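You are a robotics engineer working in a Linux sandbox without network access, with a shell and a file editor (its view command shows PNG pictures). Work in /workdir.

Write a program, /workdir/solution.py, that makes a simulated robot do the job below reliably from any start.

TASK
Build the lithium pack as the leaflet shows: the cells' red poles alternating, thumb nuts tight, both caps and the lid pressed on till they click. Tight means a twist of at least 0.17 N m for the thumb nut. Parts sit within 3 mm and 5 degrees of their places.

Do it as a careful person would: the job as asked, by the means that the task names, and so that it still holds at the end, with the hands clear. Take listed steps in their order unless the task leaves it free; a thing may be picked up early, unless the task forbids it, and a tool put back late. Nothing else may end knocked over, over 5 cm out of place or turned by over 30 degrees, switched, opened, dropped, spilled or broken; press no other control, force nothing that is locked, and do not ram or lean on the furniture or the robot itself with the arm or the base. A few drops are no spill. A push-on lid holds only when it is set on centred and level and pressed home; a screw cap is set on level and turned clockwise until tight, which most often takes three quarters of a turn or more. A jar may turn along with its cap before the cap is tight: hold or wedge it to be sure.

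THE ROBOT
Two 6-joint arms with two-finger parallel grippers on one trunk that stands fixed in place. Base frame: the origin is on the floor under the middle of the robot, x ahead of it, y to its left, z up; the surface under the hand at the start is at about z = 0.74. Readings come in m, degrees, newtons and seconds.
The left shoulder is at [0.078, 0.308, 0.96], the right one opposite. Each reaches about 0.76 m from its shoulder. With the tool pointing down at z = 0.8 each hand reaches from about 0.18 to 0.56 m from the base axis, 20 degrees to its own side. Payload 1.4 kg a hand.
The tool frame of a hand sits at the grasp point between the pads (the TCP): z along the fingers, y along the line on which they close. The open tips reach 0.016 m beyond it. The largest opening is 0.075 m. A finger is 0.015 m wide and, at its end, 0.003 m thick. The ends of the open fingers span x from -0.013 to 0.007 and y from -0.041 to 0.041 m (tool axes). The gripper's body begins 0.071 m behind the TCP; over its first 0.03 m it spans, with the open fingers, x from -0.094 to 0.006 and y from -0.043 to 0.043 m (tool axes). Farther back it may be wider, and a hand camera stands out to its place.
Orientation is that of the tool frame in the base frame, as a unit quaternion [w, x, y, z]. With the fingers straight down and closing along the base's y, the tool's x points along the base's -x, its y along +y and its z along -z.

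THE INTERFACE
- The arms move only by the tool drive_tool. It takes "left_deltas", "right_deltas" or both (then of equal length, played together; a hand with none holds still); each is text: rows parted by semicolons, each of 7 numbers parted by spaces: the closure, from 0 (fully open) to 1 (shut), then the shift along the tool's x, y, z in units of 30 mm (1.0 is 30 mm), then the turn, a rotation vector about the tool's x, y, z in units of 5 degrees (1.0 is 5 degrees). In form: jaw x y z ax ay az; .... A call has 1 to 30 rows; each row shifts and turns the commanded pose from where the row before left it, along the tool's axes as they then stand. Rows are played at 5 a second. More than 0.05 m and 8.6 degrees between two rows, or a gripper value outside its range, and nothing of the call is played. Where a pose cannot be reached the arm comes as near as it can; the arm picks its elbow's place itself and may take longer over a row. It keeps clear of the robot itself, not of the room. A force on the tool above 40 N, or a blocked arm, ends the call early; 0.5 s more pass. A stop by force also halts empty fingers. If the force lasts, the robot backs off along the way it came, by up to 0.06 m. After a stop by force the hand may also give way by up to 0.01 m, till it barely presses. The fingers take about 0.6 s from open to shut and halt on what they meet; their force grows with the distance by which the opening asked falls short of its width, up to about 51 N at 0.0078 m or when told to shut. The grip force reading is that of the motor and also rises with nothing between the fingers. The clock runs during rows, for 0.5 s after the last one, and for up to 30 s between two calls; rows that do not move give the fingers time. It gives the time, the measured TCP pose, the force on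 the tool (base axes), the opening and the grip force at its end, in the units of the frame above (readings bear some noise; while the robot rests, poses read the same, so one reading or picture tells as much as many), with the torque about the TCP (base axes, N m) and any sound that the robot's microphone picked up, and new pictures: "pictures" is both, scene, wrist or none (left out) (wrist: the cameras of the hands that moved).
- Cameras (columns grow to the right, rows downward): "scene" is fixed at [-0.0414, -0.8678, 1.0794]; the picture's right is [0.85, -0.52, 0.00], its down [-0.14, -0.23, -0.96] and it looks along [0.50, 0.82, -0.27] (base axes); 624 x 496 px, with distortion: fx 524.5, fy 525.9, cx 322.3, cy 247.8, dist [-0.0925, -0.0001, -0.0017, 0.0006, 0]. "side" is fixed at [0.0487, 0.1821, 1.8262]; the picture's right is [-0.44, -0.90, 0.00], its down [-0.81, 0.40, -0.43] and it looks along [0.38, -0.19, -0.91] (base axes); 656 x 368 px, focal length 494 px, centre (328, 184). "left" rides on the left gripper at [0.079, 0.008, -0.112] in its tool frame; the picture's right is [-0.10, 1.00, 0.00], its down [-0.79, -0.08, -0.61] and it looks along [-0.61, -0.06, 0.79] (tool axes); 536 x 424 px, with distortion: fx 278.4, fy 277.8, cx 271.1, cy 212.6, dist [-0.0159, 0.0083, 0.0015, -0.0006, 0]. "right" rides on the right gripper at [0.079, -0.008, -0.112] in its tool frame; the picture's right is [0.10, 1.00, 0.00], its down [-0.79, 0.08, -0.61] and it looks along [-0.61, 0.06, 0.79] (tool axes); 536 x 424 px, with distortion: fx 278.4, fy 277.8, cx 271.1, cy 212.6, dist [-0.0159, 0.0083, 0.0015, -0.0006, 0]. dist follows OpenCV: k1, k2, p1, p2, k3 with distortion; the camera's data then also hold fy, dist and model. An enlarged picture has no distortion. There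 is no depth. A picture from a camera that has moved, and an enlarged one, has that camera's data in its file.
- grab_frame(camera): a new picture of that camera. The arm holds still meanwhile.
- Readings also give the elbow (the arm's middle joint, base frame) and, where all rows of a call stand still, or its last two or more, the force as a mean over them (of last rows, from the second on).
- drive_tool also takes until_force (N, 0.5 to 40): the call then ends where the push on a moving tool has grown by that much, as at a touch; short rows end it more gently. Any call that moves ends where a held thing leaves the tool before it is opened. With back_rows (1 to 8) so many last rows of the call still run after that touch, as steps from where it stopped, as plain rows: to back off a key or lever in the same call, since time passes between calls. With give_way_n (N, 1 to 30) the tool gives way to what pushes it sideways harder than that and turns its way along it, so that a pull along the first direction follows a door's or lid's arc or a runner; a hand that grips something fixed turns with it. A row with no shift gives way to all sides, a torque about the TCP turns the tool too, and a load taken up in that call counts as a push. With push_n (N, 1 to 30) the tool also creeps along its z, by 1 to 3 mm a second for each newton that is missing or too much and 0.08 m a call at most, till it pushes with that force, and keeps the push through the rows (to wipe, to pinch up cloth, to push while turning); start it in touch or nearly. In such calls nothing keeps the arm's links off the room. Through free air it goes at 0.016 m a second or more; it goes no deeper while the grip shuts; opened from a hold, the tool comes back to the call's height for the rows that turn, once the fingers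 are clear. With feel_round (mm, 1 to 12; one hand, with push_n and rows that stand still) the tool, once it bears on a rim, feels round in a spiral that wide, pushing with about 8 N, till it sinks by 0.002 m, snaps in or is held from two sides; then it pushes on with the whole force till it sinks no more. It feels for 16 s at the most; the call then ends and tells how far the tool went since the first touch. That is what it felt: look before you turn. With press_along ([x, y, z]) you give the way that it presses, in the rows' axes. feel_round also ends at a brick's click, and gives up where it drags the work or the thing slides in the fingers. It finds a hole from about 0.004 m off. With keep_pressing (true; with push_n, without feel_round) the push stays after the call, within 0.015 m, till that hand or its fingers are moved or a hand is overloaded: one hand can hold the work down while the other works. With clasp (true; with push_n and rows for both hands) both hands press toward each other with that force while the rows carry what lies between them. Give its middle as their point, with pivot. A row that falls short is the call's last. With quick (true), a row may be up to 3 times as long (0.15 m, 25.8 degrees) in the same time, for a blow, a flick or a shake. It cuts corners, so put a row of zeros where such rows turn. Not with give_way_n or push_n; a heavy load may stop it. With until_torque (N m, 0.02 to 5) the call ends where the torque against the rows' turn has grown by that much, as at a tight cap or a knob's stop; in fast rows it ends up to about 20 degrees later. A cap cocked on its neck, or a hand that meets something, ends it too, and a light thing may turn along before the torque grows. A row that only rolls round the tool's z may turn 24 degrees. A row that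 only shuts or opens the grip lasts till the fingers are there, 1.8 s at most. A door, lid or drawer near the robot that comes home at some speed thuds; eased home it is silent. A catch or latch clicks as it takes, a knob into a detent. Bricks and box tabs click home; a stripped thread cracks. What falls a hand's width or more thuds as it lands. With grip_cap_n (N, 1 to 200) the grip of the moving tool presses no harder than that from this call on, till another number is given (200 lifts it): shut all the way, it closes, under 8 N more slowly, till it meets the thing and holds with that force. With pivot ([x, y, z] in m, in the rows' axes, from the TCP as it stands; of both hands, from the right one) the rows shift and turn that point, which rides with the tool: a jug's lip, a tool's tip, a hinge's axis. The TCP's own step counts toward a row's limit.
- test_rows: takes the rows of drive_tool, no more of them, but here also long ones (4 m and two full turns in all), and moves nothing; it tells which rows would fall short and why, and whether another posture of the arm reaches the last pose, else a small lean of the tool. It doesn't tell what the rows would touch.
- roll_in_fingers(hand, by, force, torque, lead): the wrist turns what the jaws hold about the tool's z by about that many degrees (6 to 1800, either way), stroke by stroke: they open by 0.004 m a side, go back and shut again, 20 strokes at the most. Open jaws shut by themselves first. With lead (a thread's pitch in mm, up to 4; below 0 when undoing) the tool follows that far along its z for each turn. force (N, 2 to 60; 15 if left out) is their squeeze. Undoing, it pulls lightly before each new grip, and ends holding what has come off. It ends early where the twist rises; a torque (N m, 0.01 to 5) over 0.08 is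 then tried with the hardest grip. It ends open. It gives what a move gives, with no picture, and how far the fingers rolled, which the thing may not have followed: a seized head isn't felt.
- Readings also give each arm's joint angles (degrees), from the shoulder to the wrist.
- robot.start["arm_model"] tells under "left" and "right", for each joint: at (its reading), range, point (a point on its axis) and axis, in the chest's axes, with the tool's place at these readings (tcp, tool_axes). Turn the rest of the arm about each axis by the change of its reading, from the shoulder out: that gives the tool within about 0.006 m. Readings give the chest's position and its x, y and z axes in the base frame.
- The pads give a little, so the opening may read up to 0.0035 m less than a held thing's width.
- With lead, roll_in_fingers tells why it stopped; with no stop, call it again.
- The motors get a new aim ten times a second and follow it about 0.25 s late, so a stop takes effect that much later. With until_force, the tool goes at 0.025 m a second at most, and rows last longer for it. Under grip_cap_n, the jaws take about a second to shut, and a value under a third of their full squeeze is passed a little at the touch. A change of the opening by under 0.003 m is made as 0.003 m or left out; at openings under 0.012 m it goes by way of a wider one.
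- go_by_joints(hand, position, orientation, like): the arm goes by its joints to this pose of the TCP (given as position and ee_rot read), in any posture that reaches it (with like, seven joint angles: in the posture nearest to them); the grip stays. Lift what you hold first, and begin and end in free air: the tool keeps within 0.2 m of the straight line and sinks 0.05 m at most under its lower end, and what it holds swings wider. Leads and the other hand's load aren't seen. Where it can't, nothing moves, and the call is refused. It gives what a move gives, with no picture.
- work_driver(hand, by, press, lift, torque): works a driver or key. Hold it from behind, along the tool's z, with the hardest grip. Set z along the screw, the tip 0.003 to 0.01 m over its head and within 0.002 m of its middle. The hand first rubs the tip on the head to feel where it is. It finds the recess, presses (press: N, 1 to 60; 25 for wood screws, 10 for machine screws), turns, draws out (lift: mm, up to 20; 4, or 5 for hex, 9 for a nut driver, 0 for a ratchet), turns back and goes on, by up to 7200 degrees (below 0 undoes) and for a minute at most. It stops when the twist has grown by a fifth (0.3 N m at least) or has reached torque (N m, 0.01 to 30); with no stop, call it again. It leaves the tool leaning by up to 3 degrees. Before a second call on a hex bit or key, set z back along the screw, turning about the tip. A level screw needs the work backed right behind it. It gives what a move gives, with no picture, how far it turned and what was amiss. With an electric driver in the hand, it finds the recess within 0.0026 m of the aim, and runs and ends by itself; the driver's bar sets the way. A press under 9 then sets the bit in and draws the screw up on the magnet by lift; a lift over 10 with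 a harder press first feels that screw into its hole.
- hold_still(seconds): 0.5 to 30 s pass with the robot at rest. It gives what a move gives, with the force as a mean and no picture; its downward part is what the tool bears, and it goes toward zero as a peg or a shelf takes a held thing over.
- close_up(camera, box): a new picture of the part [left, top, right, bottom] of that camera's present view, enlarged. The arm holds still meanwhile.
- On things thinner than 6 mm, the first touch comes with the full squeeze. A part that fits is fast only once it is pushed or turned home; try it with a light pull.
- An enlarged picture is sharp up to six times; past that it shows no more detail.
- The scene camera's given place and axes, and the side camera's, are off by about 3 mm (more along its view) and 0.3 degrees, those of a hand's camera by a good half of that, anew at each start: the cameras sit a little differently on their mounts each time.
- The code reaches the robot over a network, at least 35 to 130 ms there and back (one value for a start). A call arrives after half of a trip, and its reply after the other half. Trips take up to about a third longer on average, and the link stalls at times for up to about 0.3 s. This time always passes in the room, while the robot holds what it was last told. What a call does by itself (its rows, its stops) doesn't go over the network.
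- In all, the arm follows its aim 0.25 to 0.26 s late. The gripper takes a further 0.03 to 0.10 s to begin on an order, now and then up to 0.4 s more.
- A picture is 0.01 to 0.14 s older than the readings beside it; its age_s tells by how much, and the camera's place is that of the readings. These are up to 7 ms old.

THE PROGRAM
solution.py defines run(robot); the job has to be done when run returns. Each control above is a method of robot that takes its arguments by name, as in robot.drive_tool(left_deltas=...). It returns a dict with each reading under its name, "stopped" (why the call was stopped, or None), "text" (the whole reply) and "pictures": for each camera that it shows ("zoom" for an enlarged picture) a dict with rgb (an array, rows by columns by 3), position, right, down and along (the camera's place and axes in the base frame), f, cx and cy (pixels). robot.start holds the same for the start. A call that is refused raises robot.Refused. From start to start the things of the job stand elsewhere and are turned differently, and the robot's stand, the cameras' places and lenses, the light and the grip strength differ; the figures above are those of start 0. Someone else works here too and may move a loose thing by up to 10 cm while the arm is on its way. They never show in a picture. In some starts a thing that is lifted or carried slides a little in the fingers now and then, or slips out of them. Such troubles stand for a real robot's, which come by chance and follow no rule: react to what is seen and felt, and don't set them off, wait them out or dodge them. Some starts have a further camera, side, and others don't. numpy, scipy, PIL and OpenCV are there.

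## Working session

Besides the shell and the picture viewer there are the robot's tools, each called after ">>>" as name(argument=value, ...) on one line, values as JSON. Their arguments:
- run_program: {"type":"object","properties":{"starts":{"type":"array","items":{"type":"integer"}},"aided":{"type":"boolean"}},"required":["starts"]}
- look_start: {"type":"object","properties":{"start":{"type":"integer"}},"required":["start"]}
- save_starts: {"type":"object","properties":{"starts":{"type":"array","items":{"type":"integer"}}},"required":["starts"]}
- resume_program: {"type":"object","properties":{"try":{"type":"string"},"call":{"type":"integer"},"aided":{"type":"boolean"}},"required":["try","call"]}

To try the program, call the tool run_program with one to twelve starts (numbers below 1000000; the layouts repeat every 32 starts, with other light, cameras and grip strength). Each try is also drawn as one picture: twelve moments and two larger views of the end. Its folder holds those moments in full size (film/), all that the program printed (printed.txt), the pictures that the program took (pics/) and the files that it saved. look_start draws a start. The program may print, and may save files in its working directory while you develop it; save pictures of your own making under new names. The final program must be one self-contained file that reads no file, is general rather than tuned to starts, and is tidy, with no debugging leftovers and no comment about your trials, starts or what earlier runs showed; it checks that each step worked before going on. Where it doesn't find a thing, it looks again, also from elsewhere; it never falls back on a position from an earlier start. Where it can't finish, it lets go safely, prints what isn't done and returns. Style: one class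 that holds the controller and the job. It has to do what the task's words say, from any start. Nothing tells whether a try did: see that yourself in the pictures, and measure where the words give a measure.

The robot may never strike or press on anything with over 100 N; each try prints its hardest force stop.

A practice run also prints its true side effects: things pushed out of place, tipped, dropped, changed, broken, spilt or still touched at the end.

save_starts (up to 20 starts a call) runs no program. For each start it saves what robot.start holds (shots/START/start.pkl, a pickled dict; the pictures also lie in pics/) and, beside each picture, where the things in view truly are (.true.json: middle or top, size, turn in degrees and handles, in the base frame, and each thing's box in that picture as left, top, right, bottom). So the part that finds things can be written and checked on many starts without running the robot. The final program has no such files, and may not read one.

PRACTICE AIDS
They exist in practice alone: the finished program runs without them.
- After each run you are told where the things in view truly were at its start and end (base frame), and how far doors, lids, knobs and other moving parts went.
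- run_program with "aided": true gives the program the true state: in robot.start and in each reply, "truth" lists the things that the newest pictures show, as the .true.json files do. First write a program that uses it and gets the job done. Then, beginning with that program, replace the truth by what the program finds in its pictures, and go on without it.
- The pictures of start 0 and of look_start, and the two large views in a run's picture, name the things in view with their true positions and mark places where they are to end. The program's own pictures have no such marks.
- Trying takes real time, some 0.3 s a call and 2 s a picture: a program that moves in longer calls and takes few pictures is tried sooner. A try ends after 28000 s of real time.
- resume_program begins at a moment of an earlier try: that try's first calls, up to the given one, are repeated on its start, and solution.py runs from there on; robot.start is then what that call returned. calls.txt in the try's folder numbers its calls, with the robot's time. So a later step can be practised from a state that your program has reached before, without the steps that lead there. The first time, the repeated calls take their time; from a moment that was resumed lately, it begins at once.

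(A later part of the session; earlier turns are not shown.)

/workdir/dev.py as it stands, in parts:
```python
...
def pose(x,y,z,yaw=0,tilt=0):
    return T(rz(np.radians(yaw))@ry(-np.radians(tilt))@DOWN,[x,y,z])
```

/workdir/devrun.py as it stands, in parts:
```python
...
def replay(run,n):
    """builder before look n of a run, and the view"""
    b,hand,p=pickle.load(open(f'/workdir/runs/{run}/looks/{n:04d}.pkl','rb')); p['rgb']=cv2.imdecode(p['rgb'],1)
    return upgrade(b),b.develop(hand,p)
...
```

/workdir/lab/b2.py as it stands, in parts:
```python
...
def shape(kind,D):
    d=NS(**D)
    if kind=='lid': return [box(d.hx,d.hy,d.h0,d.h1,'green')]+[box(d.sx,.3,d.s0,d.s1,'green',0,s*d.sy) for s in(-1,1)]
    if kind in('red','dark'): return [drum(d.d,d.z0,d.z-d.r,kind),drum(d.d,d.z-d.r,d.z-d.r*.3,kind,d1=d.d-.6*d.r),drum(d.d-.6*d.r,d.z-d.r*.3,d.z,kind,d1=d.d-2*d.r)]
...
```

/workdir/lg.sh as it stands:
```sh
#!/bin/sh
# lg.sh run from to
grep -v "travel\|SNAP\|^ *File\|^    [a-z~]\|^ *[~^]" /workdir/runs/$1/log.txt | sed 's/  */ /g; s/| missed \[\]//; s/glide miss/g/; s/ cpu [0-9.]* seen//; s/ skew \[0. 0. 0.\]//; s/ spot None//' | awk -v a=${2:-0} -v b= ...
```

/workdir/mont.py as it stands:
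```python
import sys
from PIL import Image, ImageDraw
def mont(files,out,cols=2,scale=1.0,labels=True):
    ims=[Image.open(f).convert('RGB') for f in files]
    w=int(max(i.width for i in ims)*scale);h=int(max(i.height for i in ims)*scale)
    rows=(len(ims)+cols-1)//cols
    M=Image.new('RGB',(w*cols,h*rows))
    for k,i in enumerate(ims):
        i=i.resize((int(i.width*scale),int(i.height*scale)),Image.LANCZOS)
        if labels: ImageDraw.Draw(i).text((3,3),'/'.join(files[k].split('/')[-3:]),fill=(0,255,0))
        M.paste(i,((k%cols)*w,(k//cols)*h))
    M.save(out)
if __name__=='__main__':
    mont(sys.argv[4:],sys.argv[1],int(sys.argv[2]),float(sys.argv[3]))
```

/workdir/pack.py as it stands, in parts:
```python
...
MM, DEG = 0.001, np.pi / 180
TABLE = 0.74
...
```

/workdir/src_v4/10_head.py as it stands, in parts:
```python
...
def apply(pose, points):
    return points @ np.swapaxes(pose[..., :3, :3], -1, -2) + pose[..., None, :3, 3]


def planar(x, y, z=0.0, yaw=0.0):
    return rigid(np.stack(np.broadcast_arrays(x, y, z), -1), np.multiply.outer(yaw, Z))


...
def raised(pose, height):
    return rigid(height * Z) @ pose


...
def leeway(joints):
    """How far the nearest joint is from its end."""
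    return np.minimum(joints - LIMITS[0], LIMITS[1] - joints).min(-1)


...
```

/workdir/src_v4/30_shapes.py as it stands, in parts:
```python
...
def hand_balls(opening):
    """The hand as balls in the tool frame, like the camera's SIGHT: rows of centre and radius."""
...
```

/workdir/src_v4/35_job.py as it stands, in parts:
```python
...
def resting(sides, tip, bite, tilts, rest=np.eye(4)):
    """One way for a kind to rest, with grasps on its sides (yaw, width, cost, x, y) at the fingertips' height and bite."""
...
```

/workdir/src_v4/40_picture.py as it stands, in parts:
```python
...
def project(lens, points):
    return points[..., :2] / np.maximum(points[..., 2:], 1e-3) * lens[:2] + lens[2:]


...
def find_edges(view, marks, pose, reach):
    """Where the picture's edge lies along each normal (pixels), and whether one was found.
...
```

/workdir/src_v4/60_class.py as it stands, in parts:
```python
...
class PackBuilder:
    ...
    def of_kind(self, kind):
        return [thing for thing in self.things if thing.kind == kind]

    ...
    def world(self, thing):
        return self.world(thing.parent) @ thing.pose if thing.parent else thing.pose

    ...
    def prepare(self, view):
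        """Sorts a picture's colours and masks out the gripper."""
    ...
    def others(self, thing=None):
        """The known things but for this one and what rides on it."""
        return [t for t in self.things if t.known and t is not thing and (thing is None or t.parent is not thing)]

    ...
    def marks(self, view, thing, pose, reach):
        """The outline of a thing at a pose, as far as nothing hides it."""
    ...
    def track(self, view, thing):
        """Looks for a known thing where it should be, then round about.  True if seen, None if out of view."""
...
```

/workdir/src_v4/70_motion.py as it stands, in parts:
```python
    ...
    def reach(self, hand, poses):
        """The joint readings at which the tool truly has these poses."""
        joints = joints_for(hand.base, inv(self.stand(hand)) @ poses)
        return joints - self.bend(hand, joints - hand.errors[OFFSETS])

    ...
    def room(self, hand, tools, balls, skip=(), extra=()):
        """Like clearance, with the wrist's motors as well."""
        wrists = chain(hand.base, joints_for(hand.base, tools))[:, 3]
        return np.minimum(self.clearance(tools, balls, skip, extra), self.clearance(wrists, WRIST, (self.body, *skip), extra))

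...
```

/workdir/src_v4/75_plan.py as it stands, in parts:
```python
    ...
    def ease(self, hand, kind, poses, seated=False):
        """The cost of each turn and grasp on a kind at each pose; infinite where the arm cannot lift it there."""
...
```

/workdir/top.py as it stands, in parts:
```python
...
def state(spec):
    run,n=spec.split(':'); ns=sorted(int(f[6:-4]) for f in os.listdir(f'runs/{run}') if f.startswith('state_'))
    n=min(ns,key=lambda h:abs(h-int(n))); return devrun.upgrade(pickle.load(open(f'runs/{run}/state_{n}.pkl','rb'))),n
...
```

View /workdir/tmp/a.png

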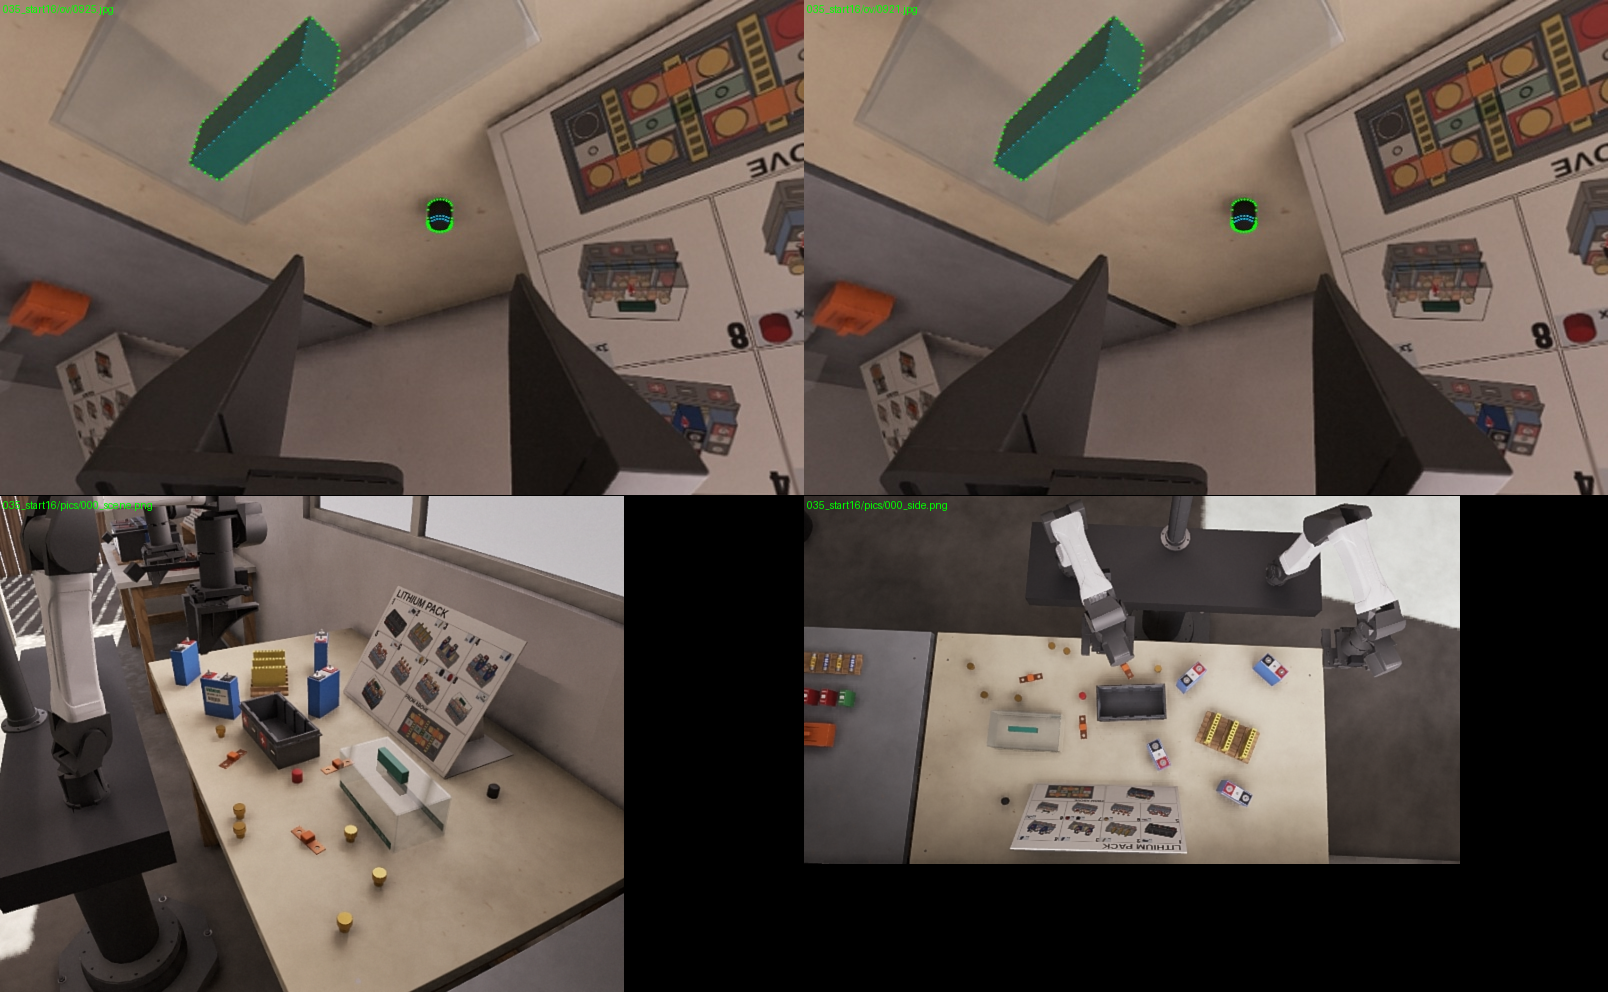

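```bash
cd /workdir && cat off.py | head -30; cat > t60.py <<'E'
from top import *
b,n=state('035_start16:869')
t=b.of_kind('black cap')[0]; print(t.pose[:3,3], [norm(t.pose[:2,3]-h.base[:2]) for h in b.hands], b.hands[1].base)
h=b.hands[1]
print(np.isfinite(b.ease(h,t.kind,t.pose)).any(0))
x,y=t.pose[:2,3]-h.base[:2]; yaw=np.arctan2(y,x)
for tilt in (40,45,52,56,60,65,70,75):
    w=resting([(0,22,0,0,0)],8,14,(tilt,))
    for r in (0.66,0.68,0.70,0.705,0.72,0.74):
        tool=planar(*(h.base[:2]+r*np.array([np.cos(yaw),np.sin(yaw)])),TABLE,yaw)@w.grasps[0][0]
        j=b.reach(h,np.array([tool,raised(tool,0.026)]))
        print(tilt,r,j[0]/DEG,leeway(j)/DEG, 'room %.1f'%(b.room(h,tool[None],hand_balls(0.032),[t,b.of_kind('lid')[0]])[0]/MM), '%.1f'%(b.room(h,tool[None],hand_balls(0.032),[t])[0]/MM))
E
python3 t60.py
```

```text
"""offline helpers: run make_out on saved surveys, draw overlays"""
import os; os.environ['OPENBLAS_NUM_THREADS']='1'
import sys, pickle, json, time, glob, types
sys.path.insert(0,'/workdir')
import numpy as np, cv2, pack
from pack import *
from PIL import Image
KIND={'cell case':'case','lithium cell':'cell','air spacer':'spacer','bus bar':'bar','thumb nut':'nut'}
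def truth(k):
    t=json.load(open(f'/workdir/shots/{k%32}/pics/000_scene.true.json'))
    return t
def load(path,cls=pack.PackBuilder):
    start,pics=pickle.load(open(path,'rb'))
    b=cls(types.SimpleNamespace(start=start))
    views=[]
    for name,p,op in pics:
        h=b.hands[name=='right']; h.opening=op
        views.append(b.develop(h,p))
    return b,views
def overlay(b,view,scale=1.5,prep=True,things=None):
    if prep: b.prepare(view)
    img=cv2.resize(view.raw,None,fx=scale,fy=scale,interpolation=cv2.INTER_CUBIC).copy()
    fingers=Record(name="fingers", kind="fingers", parent=view.hand, pose=np.eye(4), columns=None)
    for t in (things or b.others())+[fingers]:
        pose=inv(view.hand.camera)@b.world(t)
        if pose[2,3]<0.02: continue
        m=b.marks(view,t,pose,1)
        if m is None: continue
        px=(project(view.lens,apply(pose,m.points))+0.5)*scale-0.5
        col=(0,255,0) if t in view.seen else (255,0,255)
[ 0.7 -0.5  0.7] [np.float64(1.0257589171307455), np.float64(0.7054886016340687)] [ 0.1 -0.3  1. ]
[False False False False False False False False False False False False False False False False False False]
40 0.66 [-13.8  77.3 -54.7 -65.5   0.7  -0.4] [7.3 5.4] room 11.3 -48.1
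40 0.68 [-13.8  87.8 -76.  -54.6   0.7  -0.4] [-14. -14.] room 11.3 -45.9
40 0.7 [-13.8  87.9 -76.  -54.7   0.7  -0.4] [-14. -14.] room 11.3 -26.3
40 0.705 [-13.8  87.9 -76.  -54.7   0.7  -0.4] [-14. -14.] room 11.3 -21.4
40 0.72 [-13.8  87.9 -76.  -54.8   0.7  -0.4] [-14. -14.] room 11.3 -6.8
40 0.74 [-13.8  88.  -76.  -54.8   0.7  -0.4] [-14. -14.] room 11.3 11.3
45 0.66 [-13.9  70.6 -38.2 -80.3   0.8  -0.4] [23.8 23.1] room 11.2 -61.7
45 0.68 [-13.8  79.3 -56.  -71.2   0.8  -0.4] [6.  4.7] room 11.2 -48.9
45 0.7 [-13.8  89.1 -76.  -61.    0.8  -0.4] [-14. -14.] room 11.2 -29.4
45 0.705 [-13.8  89.1 -76.  -61.    0.8  -0.4] [-14. -14.] room 11.2 -24.5
45 0.72 [-13.8  89.1 -76.  -61.    0.7  -0.4] [-14. -14.] room 11.2 -9.8
45 0.74 [-13.8  89.1 -76.  -61.    0.7  -0.4] [-14. -14.] room 11.2 9.7
52 0.66 [-13.9  66.2 -24.2 -96.9   0.8  -0.4] [37.8 37.9] room 9.0 -49.0
52 0.68 [-13.9  71.6 -35.5 -91.    0.8  -0.4] [26.5 26.5] room 9.0 -45.9
52 0.7 [-13.8  79.3 -51.4 -82.8   0.8  -0.4] [10.6 10.7] room 9.0 -31.7
52 0.705 [-13.8  82.2 -57.3 -79.8   0.8  -0.4] [4.7 4.8] room 9.0 -26.8
52 0.72 [-13.8  91.2 -76.  -70.2   0.8  -0.4] [-14. -14.] room 9.0 -12.1
52 0.74 [-13.8  91.2 -76.  -70.1   0.8  -0.4] [-14. -14.] room 9.0 7.4
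56 0.66 [ -13.9   65.   -18.3 -105.6    0.8   -0.4] [43.7 44.1] room -2.3 -40.8
56 0.68 [ -13.9   69.7  -28.3 -100.3    0.8   -0.4] [33.7 34.1] room -2.3 -34.6
56 0.7 [-13.8  75.6 -40.8 -93.7   0.8  -0.4] [21.2 21.7] room -2.3 -31.9
56 0.705 [-13.8  77.5 -44.7 -91.7   0.8  -0.4] [17.3 17.8] room -2.3 -27.1
56 0.72 [-13.8  85.6 -61.6 -83.    0.8  -0.4] [0.4 1.6] room -2.3 -12.4
56 0.74 [-13.8  92.5 -76.  -75.5   0.8  -0.4] [-14. -14.] room -2.3 -2.3
60 0.66 [ -13.9   64.5  -13.5 -113.9    0.8   -0.4] [48.5 49.2] room -13.6 -41.6
60 0.68 [ -13.9   68.7  -22.6 -109.     0.8   -0.4] [39.4 40.1] room -13.6 -30.1
60 0.7 [ -13.9   73.8  -33.6 -103.1    0.8   -0.4] [28.4 29.3] room -13.6 -23.3
60 0.705 [ -13.8   75.3  -36.7 -101.5    0.8   -0.4] [25.3 26.2] room -13.6 -23.3
60 0.72 [-13.8  80.7 -48.3 -95.4   0.8  -0.4] [13.7 15. ] room -13.6 -13.6
60 0.74 [-13.8  94.1 -76.  -81.1   0.8  -0.4] [-14. -14.] room -13.6 -13.6
65 0.66 [ -13.9   64.8   -8.8 -123.9    0.8   -0.4] [53.2 54.3] room -27.7 -34.8
65 0.68 [ -13.9   68.5  -17.2 -119.2    0.8   -0.5] [44.8 45.9] room -27.7 -27.7
65 0.7 [ -13.9   72.9  -26.9 -113.9    0.8   -0.5] [35.1 36.4] room -27.7 -27.7
65 0.705 [ -13.9   74.1  -29.7 -112.4    0.8   -0.5] [32.3 33.7] room -27.7 -27.7
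65 0.72 [ -13.8   78.4  -39.  -107.4    0.8   -0.5] [23.  24.6] room -27.7 -27.7
65 0.74 [-13.8  87.1 -57.4 -97.7   0.8  -0.5] [4.6 7.5] room -27.7 -27.7
70 0.66 [ -13.9   65.9   -5.4 -133.4    0.8   -0.5] [44.6 47.3] room -41.7 -41.7
70 0.68 [ -13.9   69.2  -13.3 -128.9    0.8   -0.5] [48.7 50.3] room -41.7 -41.7
70 0.7 [ -13.9   73.2  -22.3 -123.8    0.8   -0.5] [39.7 41.4] room -41.7 -41.7
70 0.705 [ -13.9   74.3  -24.8 -122.4    0.8   -0.5] [37.2 39. ] room -41.7 -41.7
70 0.72 [ -13.9   78.   -33.1 -117.9    0.8   -0.5] [28.9 31. ] room -41.7 -41.7
70 0.74 [ -13.8   84.5  -47.4 -110.2    0.8   -0.5] [14.6 17.5] room -41.7 -41.7
75 0.66 [ -13.9   67.8   -3.1 -142.6    0.9   -0.5] [35.4 38. ] room -55.4 -55.4
75 0.68 [ -13.9   70.9  -10.8 -138.     0.8   -0.5] [40.  42.3] room -55.4 -55.4
75 0.7 [ -13.9   74.4  -19.3 -133.     0.8   -0.5] [42.7 44.9] room -55.4 -55.4
75 0.705 [ -13.9   75.4  -21.7 -131.7    0.8   -0.5] [40.3 42.6] room -55.4 -55.4
75 0.72 [ -13.9   78.7  -29.3 -127.4    0.8   -0.5] [32.7 35.2] room -55.4 -55.4
75 0.74 [ -13.8   84.4  -42.  -120.4    0.8   -0.5] [20.  23.3] room -55.4 -55.4
```

```bash
cd /workdir && cat > t61.py <<'E'
from top import *
runs=[f'024_start{k}' for k in range(8)]+[f'028_start{k}' for k in range(8,16)]+[f'035_start{k}' for k in range(16,24)]
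for r in runs:
    b,n=state(r+':0')
    d=sorted([(min(norm(b.world(t)[:2,3]-h.base[:2]) for h in b.hands),t.kind,b.world(t)[0,3]) for t in b.others()],reverse=True)
    print(r,'edge %.2f'%(b.table[0,0]-0.01),' '.join(f'{k.replace(" ","")}:{v:.3f}' for v,k,x in d[:5]))
E
python3 t61.py
```

```text
024_start0 edge 0.25 nut:0.645 cell:0.593 case:0.504 lid:0.504 nut:0.473
024_start1 edge 0.16 nut:0.551 blackcap:0.481 nut:0.468 spacer:0.443 nut:0.440
024_start2 edge 0.25 lid:0.646 nut:0.591 nut:0.525 nut:0.525 spacer:0.486
024_start3 edge 0.25 nut:0.668 nut:0.587 lid:0.544 case:0.541 cell:0.516
024_start4 edge 0.16 nut:0.508 lid:0.476 spacer:0.460 rack:0.450 spacer:0.449
024_start5 edge 0.30 spacer:0.642 rack:0.635 spacer:0.634 spacer:0.631 lid:0.597
024_start6 edge 0.25 bar:0.649 redcap:0.588 nut:0.556 spacer:0.543 nut:0.530
024_start7 edge 0.25 bar:0.550 case:0.521 lid:0.488 spacer:0.487 rack:0.469
028_start8 edge 0.30 nut:0.661 lid:0.627 cell:0.619 spacer:0.608 spacer:0.579
028_start9 edge 0.20 bar:0.568 nut:0.538 cell:0.488 spacer:0.471 bar:0.462
028_start10 edge 0.16 nut:0.498 spacer:0.427 case:0.426 lid:0.405 spacer:0.394
028_start11 edge 0.16 lid:0.520 nut:0.471 bar:0.395 nut:0.394 spacer:0.390
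028_start12 edge 0.21 lid:0.593 cell:0.533 bar:0.487 case:0.469 spacer:0.440
028_start13 edge 0.25 lid:0.568 spacer:0.560 spacer:0.553 rack:0.553 spacer:0.553
028_start14 edge 0.20 lid:0.574 nut:0.533 nut:0.531 case:0.490 spacer:0.462
028_start15 edge 0.29 lid:0.678 nut:0.621 bar:0.587 spacer:0.575 rack:0.553
035_start16 edge 0.25 blackcap:0.708 cell:0.643 cell:0.603 lid:0.499 spacer:0.496
035_start17 edge 0.25 nut:0.592 lid:0.570 bar:0.529 spacer:0.477 bar:0.476
035_start18 edge 0.30 lid:0.619 nut:0.618 spacer:0.555 nut:0.555 rack:0.551
035_start19 edge 0.30 lid:0.601 cell:0.535 nut:0.527 cell:0.522 nut:0.513
035_start20 edge 0.25 nut:0.590 bar:0.586 cell:0.585 cell:0.568 spacer:0.561
035_start21 edge 0.30 lid:0.691 nut:0.622 nut:0.618 nut:0.564 spacer:0.553
035_start22 edge 0.25 blackcap:0.607 case:0.550 lid:0.531 spacer:0.526 nut:0.526
035_start23 edge 0.25 bar:0.581 nut:0.568 lid:0.564 cell:0.558 spacer:0.519
```

```bash
cd /workdir && ./lg.sh 035_start18 28 200 175 | grep -v " jaws\| line_up\| bear" | cut -c1-175 | sed -n 1,200p | awk '$1>=125'
```

```text
 126 215.4 look left nut17 spacer7 | missed ['bar 10'] 
 127 216.7 g [0. 0.1 1.1] [-0.4 -0.2 -0.1] F [-1.2 1.6 1.6] z 85.1
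 128 216.7 look left nut17 spacer7 | missed ['bar 10'] 
 129 218.1 g [-0.9 -0.1 0.4] [-0.1 0.1 -0. ] F [-4.1 2.9 0.5] z 58.4
 130 218.1 look left nut17 spacer7 | missed ['bar 10'] 
 131 219.2 lift left 0.032
 132 220.6 g [-3.7 0.6 -7. ] [ 0.8 0. -0. ] F [-2. 1.4 -3.6] z 25.7
 133 220.6 look left nut17 spacer7 | missed ['bar 10'] in hand [ 0.1 -0. -1.1 0. -0.1 0.1]
 133 220.6 insert [left spacer 7 tilt 0 g1 cost 0.0] spacer at (-50, 0)
 136 229.0 look left nut18 nut17 spacer7 cell3 | missed ['case 0', 'bar 10'] in hand [ 0.2 0. -0.5 0. -0.1 0.1]
 137 229.0 forget case 0
 138 229.0 forget bar 10
 138 229.0 look left nut18 nut17 spacer7 cell3 case0 bar10  in hand [ 0.3 0. -0.2 -0. -0.1 0.1]
 139 235.3 g [2.6 3. 0.6] [ 0.1 -0.7 -0. ] F [-3.6 1.1 -1.1] z 75.6
 140 236.1 g [0.4 0.4 0.4] [-0. 0. 0.1] F [0.3 2. 0.8] z 75.4
 141 236.1 look left nut18 nut17 bar10 spacer7 cell5 cell4 cell2 case0  in hand [ 0.3 0. -0.1 -0. -0.1 0.1]
 142 238.1 g [0.2 0.1 1.2] [-0.1 0.2 -0. ] F [0. 0.5 0.2] z 55.3
 142 238.1 LANDED spacer [-0.1 0.2 50.2] tilt 0.2 in
 143 239.9 g [-0.2 0.3 3.2] [-0.1 0.2 -0.1] F [-2.7 0.8 1.6] z 5.3
 143 239.9 fasten left spacer at (-50, 0)
 144 240.6 release left case 0
 146 242.6 withdraw left spacer 7
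 147 243.9 g [-0.8 0.2 -2.1] [-0.2 0.3 -0. ] F [ 5.6 -1.6 -2.1] z 93.1
 148 243.9 look left nut17 spacer7 cell5 cell4 cell2  
 148 243.9 INSPECT spacer at (-50, 0) [0.4 0.1 0.1] True True
 148 243.9 fill spacer at (0, 0)
 148 243.9 take [left spacer 9 tilt 20 g3 cost 2.5]
 151 249.2 look left spacer9 spacer8  
 152 250.7 g [-1.5 1. -2.3] [-0.1 0.6 -0.2] F [ 2.7 0.1 -0.1] z 90.1
 153 251.4 g [-0.6 0.8 -1.3] [0.1 0.4 0. ] F [-3.6 0.2 -0.7] z 91.1
 154 251.4 look left spacer9 spacer8 rack1  
 155 252.9 g [0.7 0.6 3.4] [-0. -0.3 0. ] F [12. 1.3 0.5] z 69.8
 156 253.6 g [-2.1 0.5 -2.2] [ 0. 0.2 -0. ] F [ 2.1 -0.3 -0.8] z 64.3
 157 254.4 g [-0.1 0.6 0.8] [ 0. -0.2 -0. ] F [-3.1 -0.3 -0.3] z 67.3
 158 254.4 look left spacer9 spacer8  
 159 255.7 lift left 0.032
 160 257.2 g [-1.3 0.1 -4.5] [0.1 0.3 0.1] F [14.3 0.1 -0.2] z 34.7
 161 257.2 look left spacer9 spacer8 rack1  in hand [ 0.4 -0. 0.7 0.1 0. -0.1]
 161 257.2 insert [left spacer 9 tilt 20 g3 cost 2.5] spacer at (0, 0)
 163 262.9 look left redcap19 nut18 nut17 bar10 spacer9 spacer8 spacer7 cell5 cell2 rack1 case0  in hand [ 0.1 0.1 0.6 0. 0.5 -0. ]
 164 264.3 g [1. 0.8 0.4] [0.2 0.1 0.1] F [0.1 0.5 1.6] z 75.3
 165 265.0 g [-0.1 0. -0.2] [0.1 0.2 0.1] F [1.1 0.1 0.6] z 74.7
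 166 265.0 look left redcap19 nut18 nut17 bar10 spacer9 spacer8 spacer7 cell5 cell2 rack1 case0  in hand [ 0. 0.1 0.5 0. 0.8 -0. ]
 167 267.1 g [-0.4 0.3 0.3] [-0.2 0.1 -0.1] F [-1.3 0.2 0.8] z 54.3
 167 267.1 LANDED spacer [-0.4 -0.3 49.3] tilt 0.2 in
 168 268.9 g [-0.3 0. 9.8] [-0.2 0.2 -0.1] F [-0.5 -0.3 6.9] z 11.7
 168 268.9 fasten left spacer at (0, 0)
 169 269.9 release left case 0
 171 272.1 withdraw left spacer 9
 172 273.4 g [-0.6 0.9 -2.6] [-0.1 0.2 0.1] F [ 1.1 0.3 -1.2] z 100.5
 173 273.4 look left nut18 nut17 bar10 spacer9 spacer7 cell5 cell2 rack1 case0  
 173 273.4 INSPECT spacer at (0, 0) [2. 6.9 0.6] True False
 173 273.4 fill spacer at (0, 0)
 173 273.4 INSPECT spacer at (0, 0) [2. 6.9 0.6] True False
 173 273.4 take [left spacer 9 tilt 0 g1 cost 0.0]
 176 275.9 look left nut18 nut17 bar10 spacer9 spacer7 cell2  
 177 277.6 g [-0.2 -0. 0.4] [-0. 0.1 0.1] F [ 0.8 -0.7 0.9] z 94.9
 178 277.6 look left nut18 nut17 bar10 spacer9 spacer7 cell2 case0  
 179 279.0 g [ 1.9 -0.1 1.9] [ 0.3 -0.2 -0.1] F [ 0.2 -0.3 0.5] z 69.3
 180 279.8 g [0.9 1.1 0.1] [-0.1 0. -0.2] F [-4.2 0.8 0.7] z 67.5
 181 280.6 g [ 0.8 1. -0.3] [ 0. -0.1 -0. ] F [ 5.8 -1.1 -0.2] z 67.0
 182 281.4 g [ 0.4 0.9 -0.6] [-0. -0.1 0.1] F [ 3.3 -1.1 0.1] z 66.8
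 183 281.4 look left nut18 nut17 bar10 spacer9 spacer7 cell2 case0  
 184 282.7 fasten left spacer at (0, 0)
 185 283.6 release left case 0
 187 285.6 withdraw left spacer 9
 188 286.9 g [-0.4 0.5 -3.1] [-0.1 0.3 0. ] F [ 0.3 0. -1.1] z 95.6
 189 286.9 look left nut18 nut17 bar10 spacer9 spacer7 cell2 case0  
 189 286.9 INSPECT spacer at (0, 0) [8.2 1.8 0.2] False False
 189 286.9 fill spacer at (0, 0)
 189 286.9 take [left spacer 8 tilt 20 g3 cost 13.1]
 192 292.6 look left spacer8  
 193 293.8 g [-0.2 -0.1 -3.1] [ 0.1 0.1 -0.1] F [11.2 -1.9 0.7] z 89.5
 194 294.6 g [-0.4 0.3 -2.8] [ 0.1 0.2 -0.1] F [-0.5 -0.4 -1.4] z 89.8
 195 294.6 look left spacer8 rack1  
 196 295.6 g [ 0.1 0.5 -1.1] [ 0. 0.2 -0.1] F [ 0.2 -0.3 -1.3] z 91.5
 197 295.6 look left spacer8 rack1  
 198 297.0 g [-0.3 0.6 5.5] [ 0. -0.2 -0.1] F [-9.1 0.1 0.3] z 72.1
 199 297.8 g [1.3 0.6 4.2] [ 0. -0.4 -0.1] F [ 3.4 -0.7 0.6] z 70.8
 200 298.6 g [-0.4 1.4 -1.6] [-0.1 0.1 0.2] F [-8.4 1.3 0.3] z 65.0
```

```bash
cd /workdir && ./lg.sh 035_start18 28 125 175 | grep -v " jaws\| line_up\| bear\| g \[" | cut -c1-175; cd runs/035_start18/ov; python3 ../../../mont.py ../../../tmp/a.png 2 1 0138.jpg 0141.jpg 0148.jpg 0166.jpg 0173.jpg 0189.jpg
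```

```text
 28 46.0 search 
 28 46.0 bring_case
 28 46.0 slide_case [left case 0 tilt 0 g3 cost 0.0 spot [0.387, 0.157]]
 28 46.0 take [left case 0 tilt 0 g3 cost 0.0 spot [0.387, 0.157]]
 31 72.2 look left spacer7 rack1 case0  
 33 73.7 look left spacer7 rack1 case0  
 37 76.7 look left case0  
 40 83.2 release left 
 42 85.5 withdraw left case 0
 44 87.0 look left nut17 cell5 cell4 | missed ['case 0'] 
 45 87.0 forget case 0
 45 87.0 look left nut17 cell5 cell4 | missed ['case 0'] 
 45 87.0 forget case 0
 45 87.0 TROUBLE the case is not where it should be
 45 87.0 recover
 45 87.0 search 
 45 87.0 look_at 
 48 92.5 look left bar10 | missed ['case 0'] 
 48 92.5 look_at 
 51 96.0 look left bar11 bar10 cell4 cell2 rack1 | missed ['case 0'] 
 51 96.0 look_at 
 54 100.9 look left spacer9 spacer8 spacer7 cell5 cell4 cell3 cell2 rack1 | missed ['case 0'] 
 54 100.9 look_at 
 57 107.3 look left redcap19 nut17 nut14 nut13 bar12 | missed ['case 0', 'bar 10'] 
 57 107.3 look_at 
 60 110.7 look left redcap19 nut13 bar11 bar10 | missed ['case 0'] 
 60 110.7 look_at 
 64 120.1 look left spacer9 spacer8 spacer7 cell5 cell4 cell2 | missed ['case 0'] 
 64 120.1 look_at 
 67 124.2 look left spacer9 spacer8 spacer7 cell5 cell2 rack1 | missed ['case 0'] 
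 67 124.2 look_at 
 70 126.4 look left spacer9 spacer8 spacer7 cell5 cell2 rack1 | missed ['case 0'] 
 70 126.4 look_at 
 73 131.9 look left spacer9 spacer8 spacer7 cell4 cell2 | missed ['case 0'] 
 73 131.9 look_at 
 76 135.7 look left redcap19 nut18 nut17 nut13 bar12 bar10 | missed ['case 0'] 
 76 135.7 look_at 
 79 141.3 look left spacer7 cell5 cell4 cell3 cell2 rack1 | missed ['case 0'] 
 79 141.3 look_at 
 82 145.0 look left blackcap20 redcap19 nut18 nut14 nut13 bar12 bar11 spacer9 spacer8 spacer7 cell2 rack1 | missed ['case 0'] 
 82 145.0 look_at 
 85 148.3 look left spacer9 spacer8 spacer7 cell5 | missed ['case 0'] 
 85 148.3 look_at 
 88 153.2 look left redcap19 nut18 nut13 bar12 bar10 | missed ['case 0'] 
 88 153.2 look_at 
 91 159.1 look left spacer9 spacer8 cell4 cell3 cell2 rack1 | missed ['case 0'] 
 91 159.1 look_at 
 94 163.1 look left blackcap20 redcap19 nut18 nut17 nut14 nut13 bar12 spacer9 spacer8 spacer7 cell2 rack1 | missed ['case 0'] 
 94 163.1 look_at 
 98 170.9 look right redcap19 nut18 nut17 nut14 nut13 bar12 spacer9 spacer8 spacer7 lid6 rack1 | missed ['case 0'] 
 98 170.9 look_at 
 101 175.2 look right redcap19 nut14 nut13 bar12 bar11 | missed ['case 0'] 
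 101 175.2 look_at 
 105 182.4 look left spacer9 cell5 cell4 cell3 cell2 rack1 case0 | missed ['bar 10'] 
 105 182.4 bring_case
 105 182.4 make_room
 105 182.4 fill spacer at (-50, 0)
 105 182.4 take [left spacer 7 tilt 30 g4 cost 7.9 spot [0.51, 0.164]]
 108 194.7 look left spacer9 spacer8 spacer7 rack1 | missed ['bar 10'] 
 110 196.1 look left spacer9 spacer8 spacer7 rack1 | missed ['bar 10'] 
 112 197.5 look left spacer9 spacer8 spacer7 rack1 | missed ['bar 10'] 
 113 198.7 lift left 0.032
 115 200.0 look left spacer9 spacer8 spacer7 rack1 | missed ['bar 10'] in hand [ 0.9 0. 1.3 -0. -0.4 -0. ]
 115 200.0 set_down [left spacer 7 tilt 30 g4 cost 7.9 spot [0.51, 0.164]] False
 117 206.5 forget bar 10
 117 206.5 look left redcap19 nut18 nut17 nut14 bar12 spacer7 lid6 | missed ['bar 10'] in hand [ 0.9 0. 1.5 0. -0.4 -0. ]
 119 209.1 release left 
 121 210.6 withdraw left spacer 7
 123 212.0 look left redcap19 nut18 nut17 bar12 spacer7 lid6 | missed ['bar 10'] 
 123 212.0 fill spacer at (-50, 0)
 123 212.0 take [left spacer 7 tilt 0 g1 cost 0.0]
```

View /workdir/tmp/a.png

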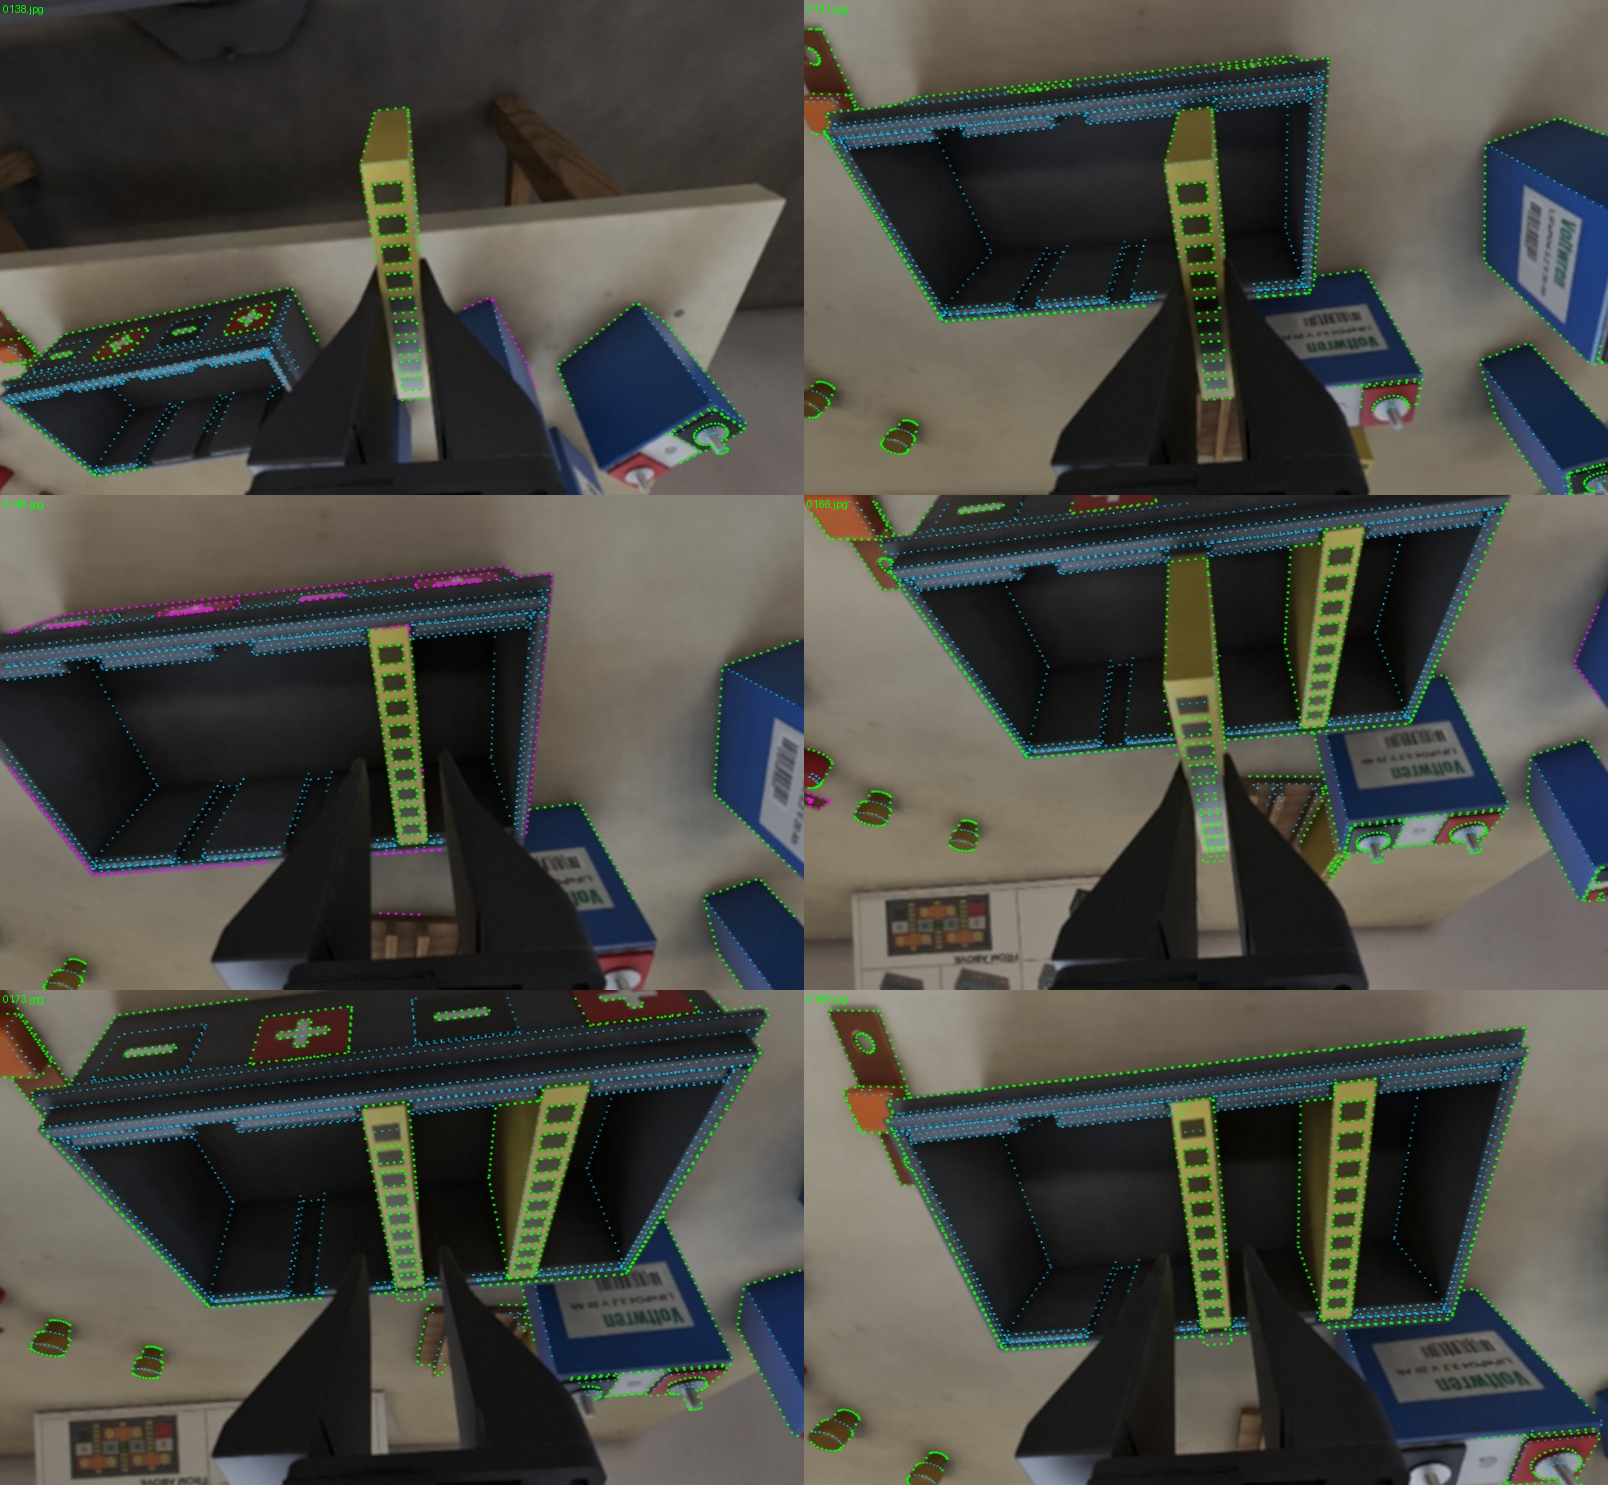

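```bash
cd /workdir/runs/035_start18/ov; python3 ../../../mont.py ../../../tmp/a.png 3 0.66 0037.jpg 0044.jpg 0048.jpg 0051.jpg 0057.jpg 0060.jpg 0082.jpg 0105.jpg 0136.jpg; cd /workdir; cat t51.py; grep -A3 "^  3[89]\|^  40" runs/035_start18/log.txt | cut -c1-150 | head -20
```

```text
"""offline: rediscover in a look: RUN:n,kind"""
from off import *
import devrun
ims=[]
for spec,kind in [a.split(',') for a in sys.argv[1:]]:
    run,n=spec.split(':'); b,v=devrun.replay(run,int(n))
    ts=[t for t in b.of_kind(kind) if t.lost]; t=ts[0] if ts else b.of_kind(kind)[0]
    if t.known: b.forget(t)
    b.prepare(v); orig=b.align; out=[]
    def al(view,thing,*a):
        f=orig(view,thing,*a)
        if f: out.append('(%.0f n%d q%.2f c%.1f)'%(thing.pose[2,2],f.count,f.quality,f.length*(f.quality-0.6)))
        return f
    b.align=al
    ok=b.discover(v,t); print(spec,t.name,'f=%.0f'%v.lens[0],ok,np.round(t.pose[:3,3]*1000),'up %.2f'%t.pose[2,2],' '.join(out))
    ims.append(devrun.overlay(b,v,1.0))
sheet(ims,4,'tmp/a.png')
  38   77.8        jaws 0.0 -> 7.6 56.1
  40   83.2      glide miss [ 0.9 -3.3  1.1] [ 0.6 -0.2  0.1] F [ 4.6 -5.2  0.1] z 1.2
  40   83.2      release left 
  40   83.2        bear left 0
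  42   85.5        jaws 24.0 -> 23.8 0.1
  42   85.5      withdraw left case 0
  43   87.0        glide miss [-0.7 -0.3 -1.9] [-0.1  0.4  0.2] F [ 6.2  0.  -1.4] z 93.0
```

View /workdir/tmp/a.png

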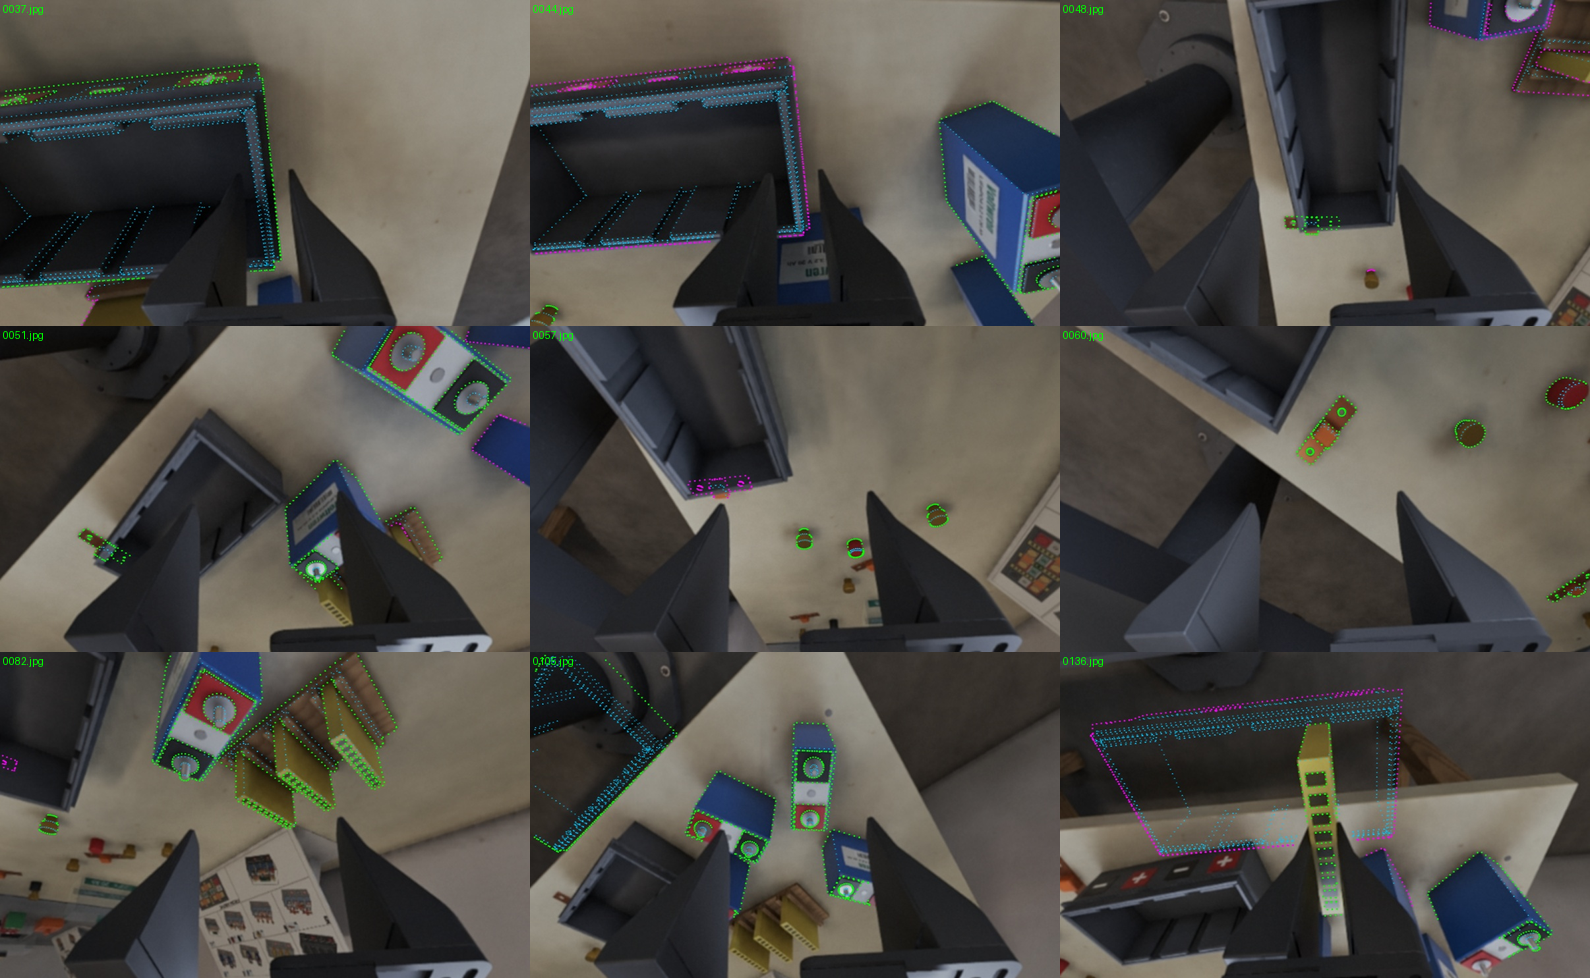

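```bash
cd /workdir && cat > t62.py <<'E'
"""found / not found edge points of a tracked thing: t62.py RUN name n.."""
from off import *
import devrun
from devrun import replay
run=sys.argv[1]; name=sys.argv[2]; ims=[]
for n in map(int,sys.argv[3:]):
    b,v=replay(run,n); t=[t for t in b.things if t.name==name][0]
    b.prepare(v); orig=b.align; fits=[]
    def al(view,thing,*a):
        f=orig(view,thing,*a); print(n,thing.name,None if f is None else (f.count,round(f.quality,2),round(f.weakest,2))); fits.append(f); return f
    b.align=al
    print(b.track(v,t))
    f=[f for f in fits if f][0]
    m=b.marks(v,t,f.pose,3); tg,found=find_edges(v,m,f.pose,3)
    px=project(v.lens,apply(f.pose,m.points)); err=tg-(px*m.normals).sum(1)
    s=3; im=cv2.resize(v.raw,None,fx=s,fy=s,interpolation=cv2.INTER_CUBIC).copy()
    for p,e,fo,sh,nn in zip((px+0.5)*s-0.5,err,found,m.sharp,m.normals):
        if not sh: continue
        cv2.circle(im,tuple(np.int32(p*16)),24,(0,255,0) if fo and abs(e)<1.3 else (255,255,0) if fo else (255,0,255),-1,16,4)
        if fo: cv2.line(im,tuple(np.int32(p*16)),tuple(np.int32((p+nn*e*s)*16)),(255,255,255),1,16,4)
    lo=np.maximum(px.min(0)*s-30,0).astype(int); hi=(px.max(0)*s+30).astype(int)
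    ims.append(im[lo[1]:hi[1],lo[0]:hi[0]])
H=max(i.shape[0] for i in ims)
cv2.imwrite('tmp/a.png',np.hstack([np.pad(i,((0,H-i.shape[0]),(0,4),(0,0))) for i in ims])[:,:,::-1])
E
python3 t62.py 035_start18 "case 0" 44 148
```

```text
44 case 0 (np.int64(374), np.float64(0.81), np.float64(0.77))
True
148 case 0 (np.int64(429), np.float64(0.81), np.float64(0.76))
True
```

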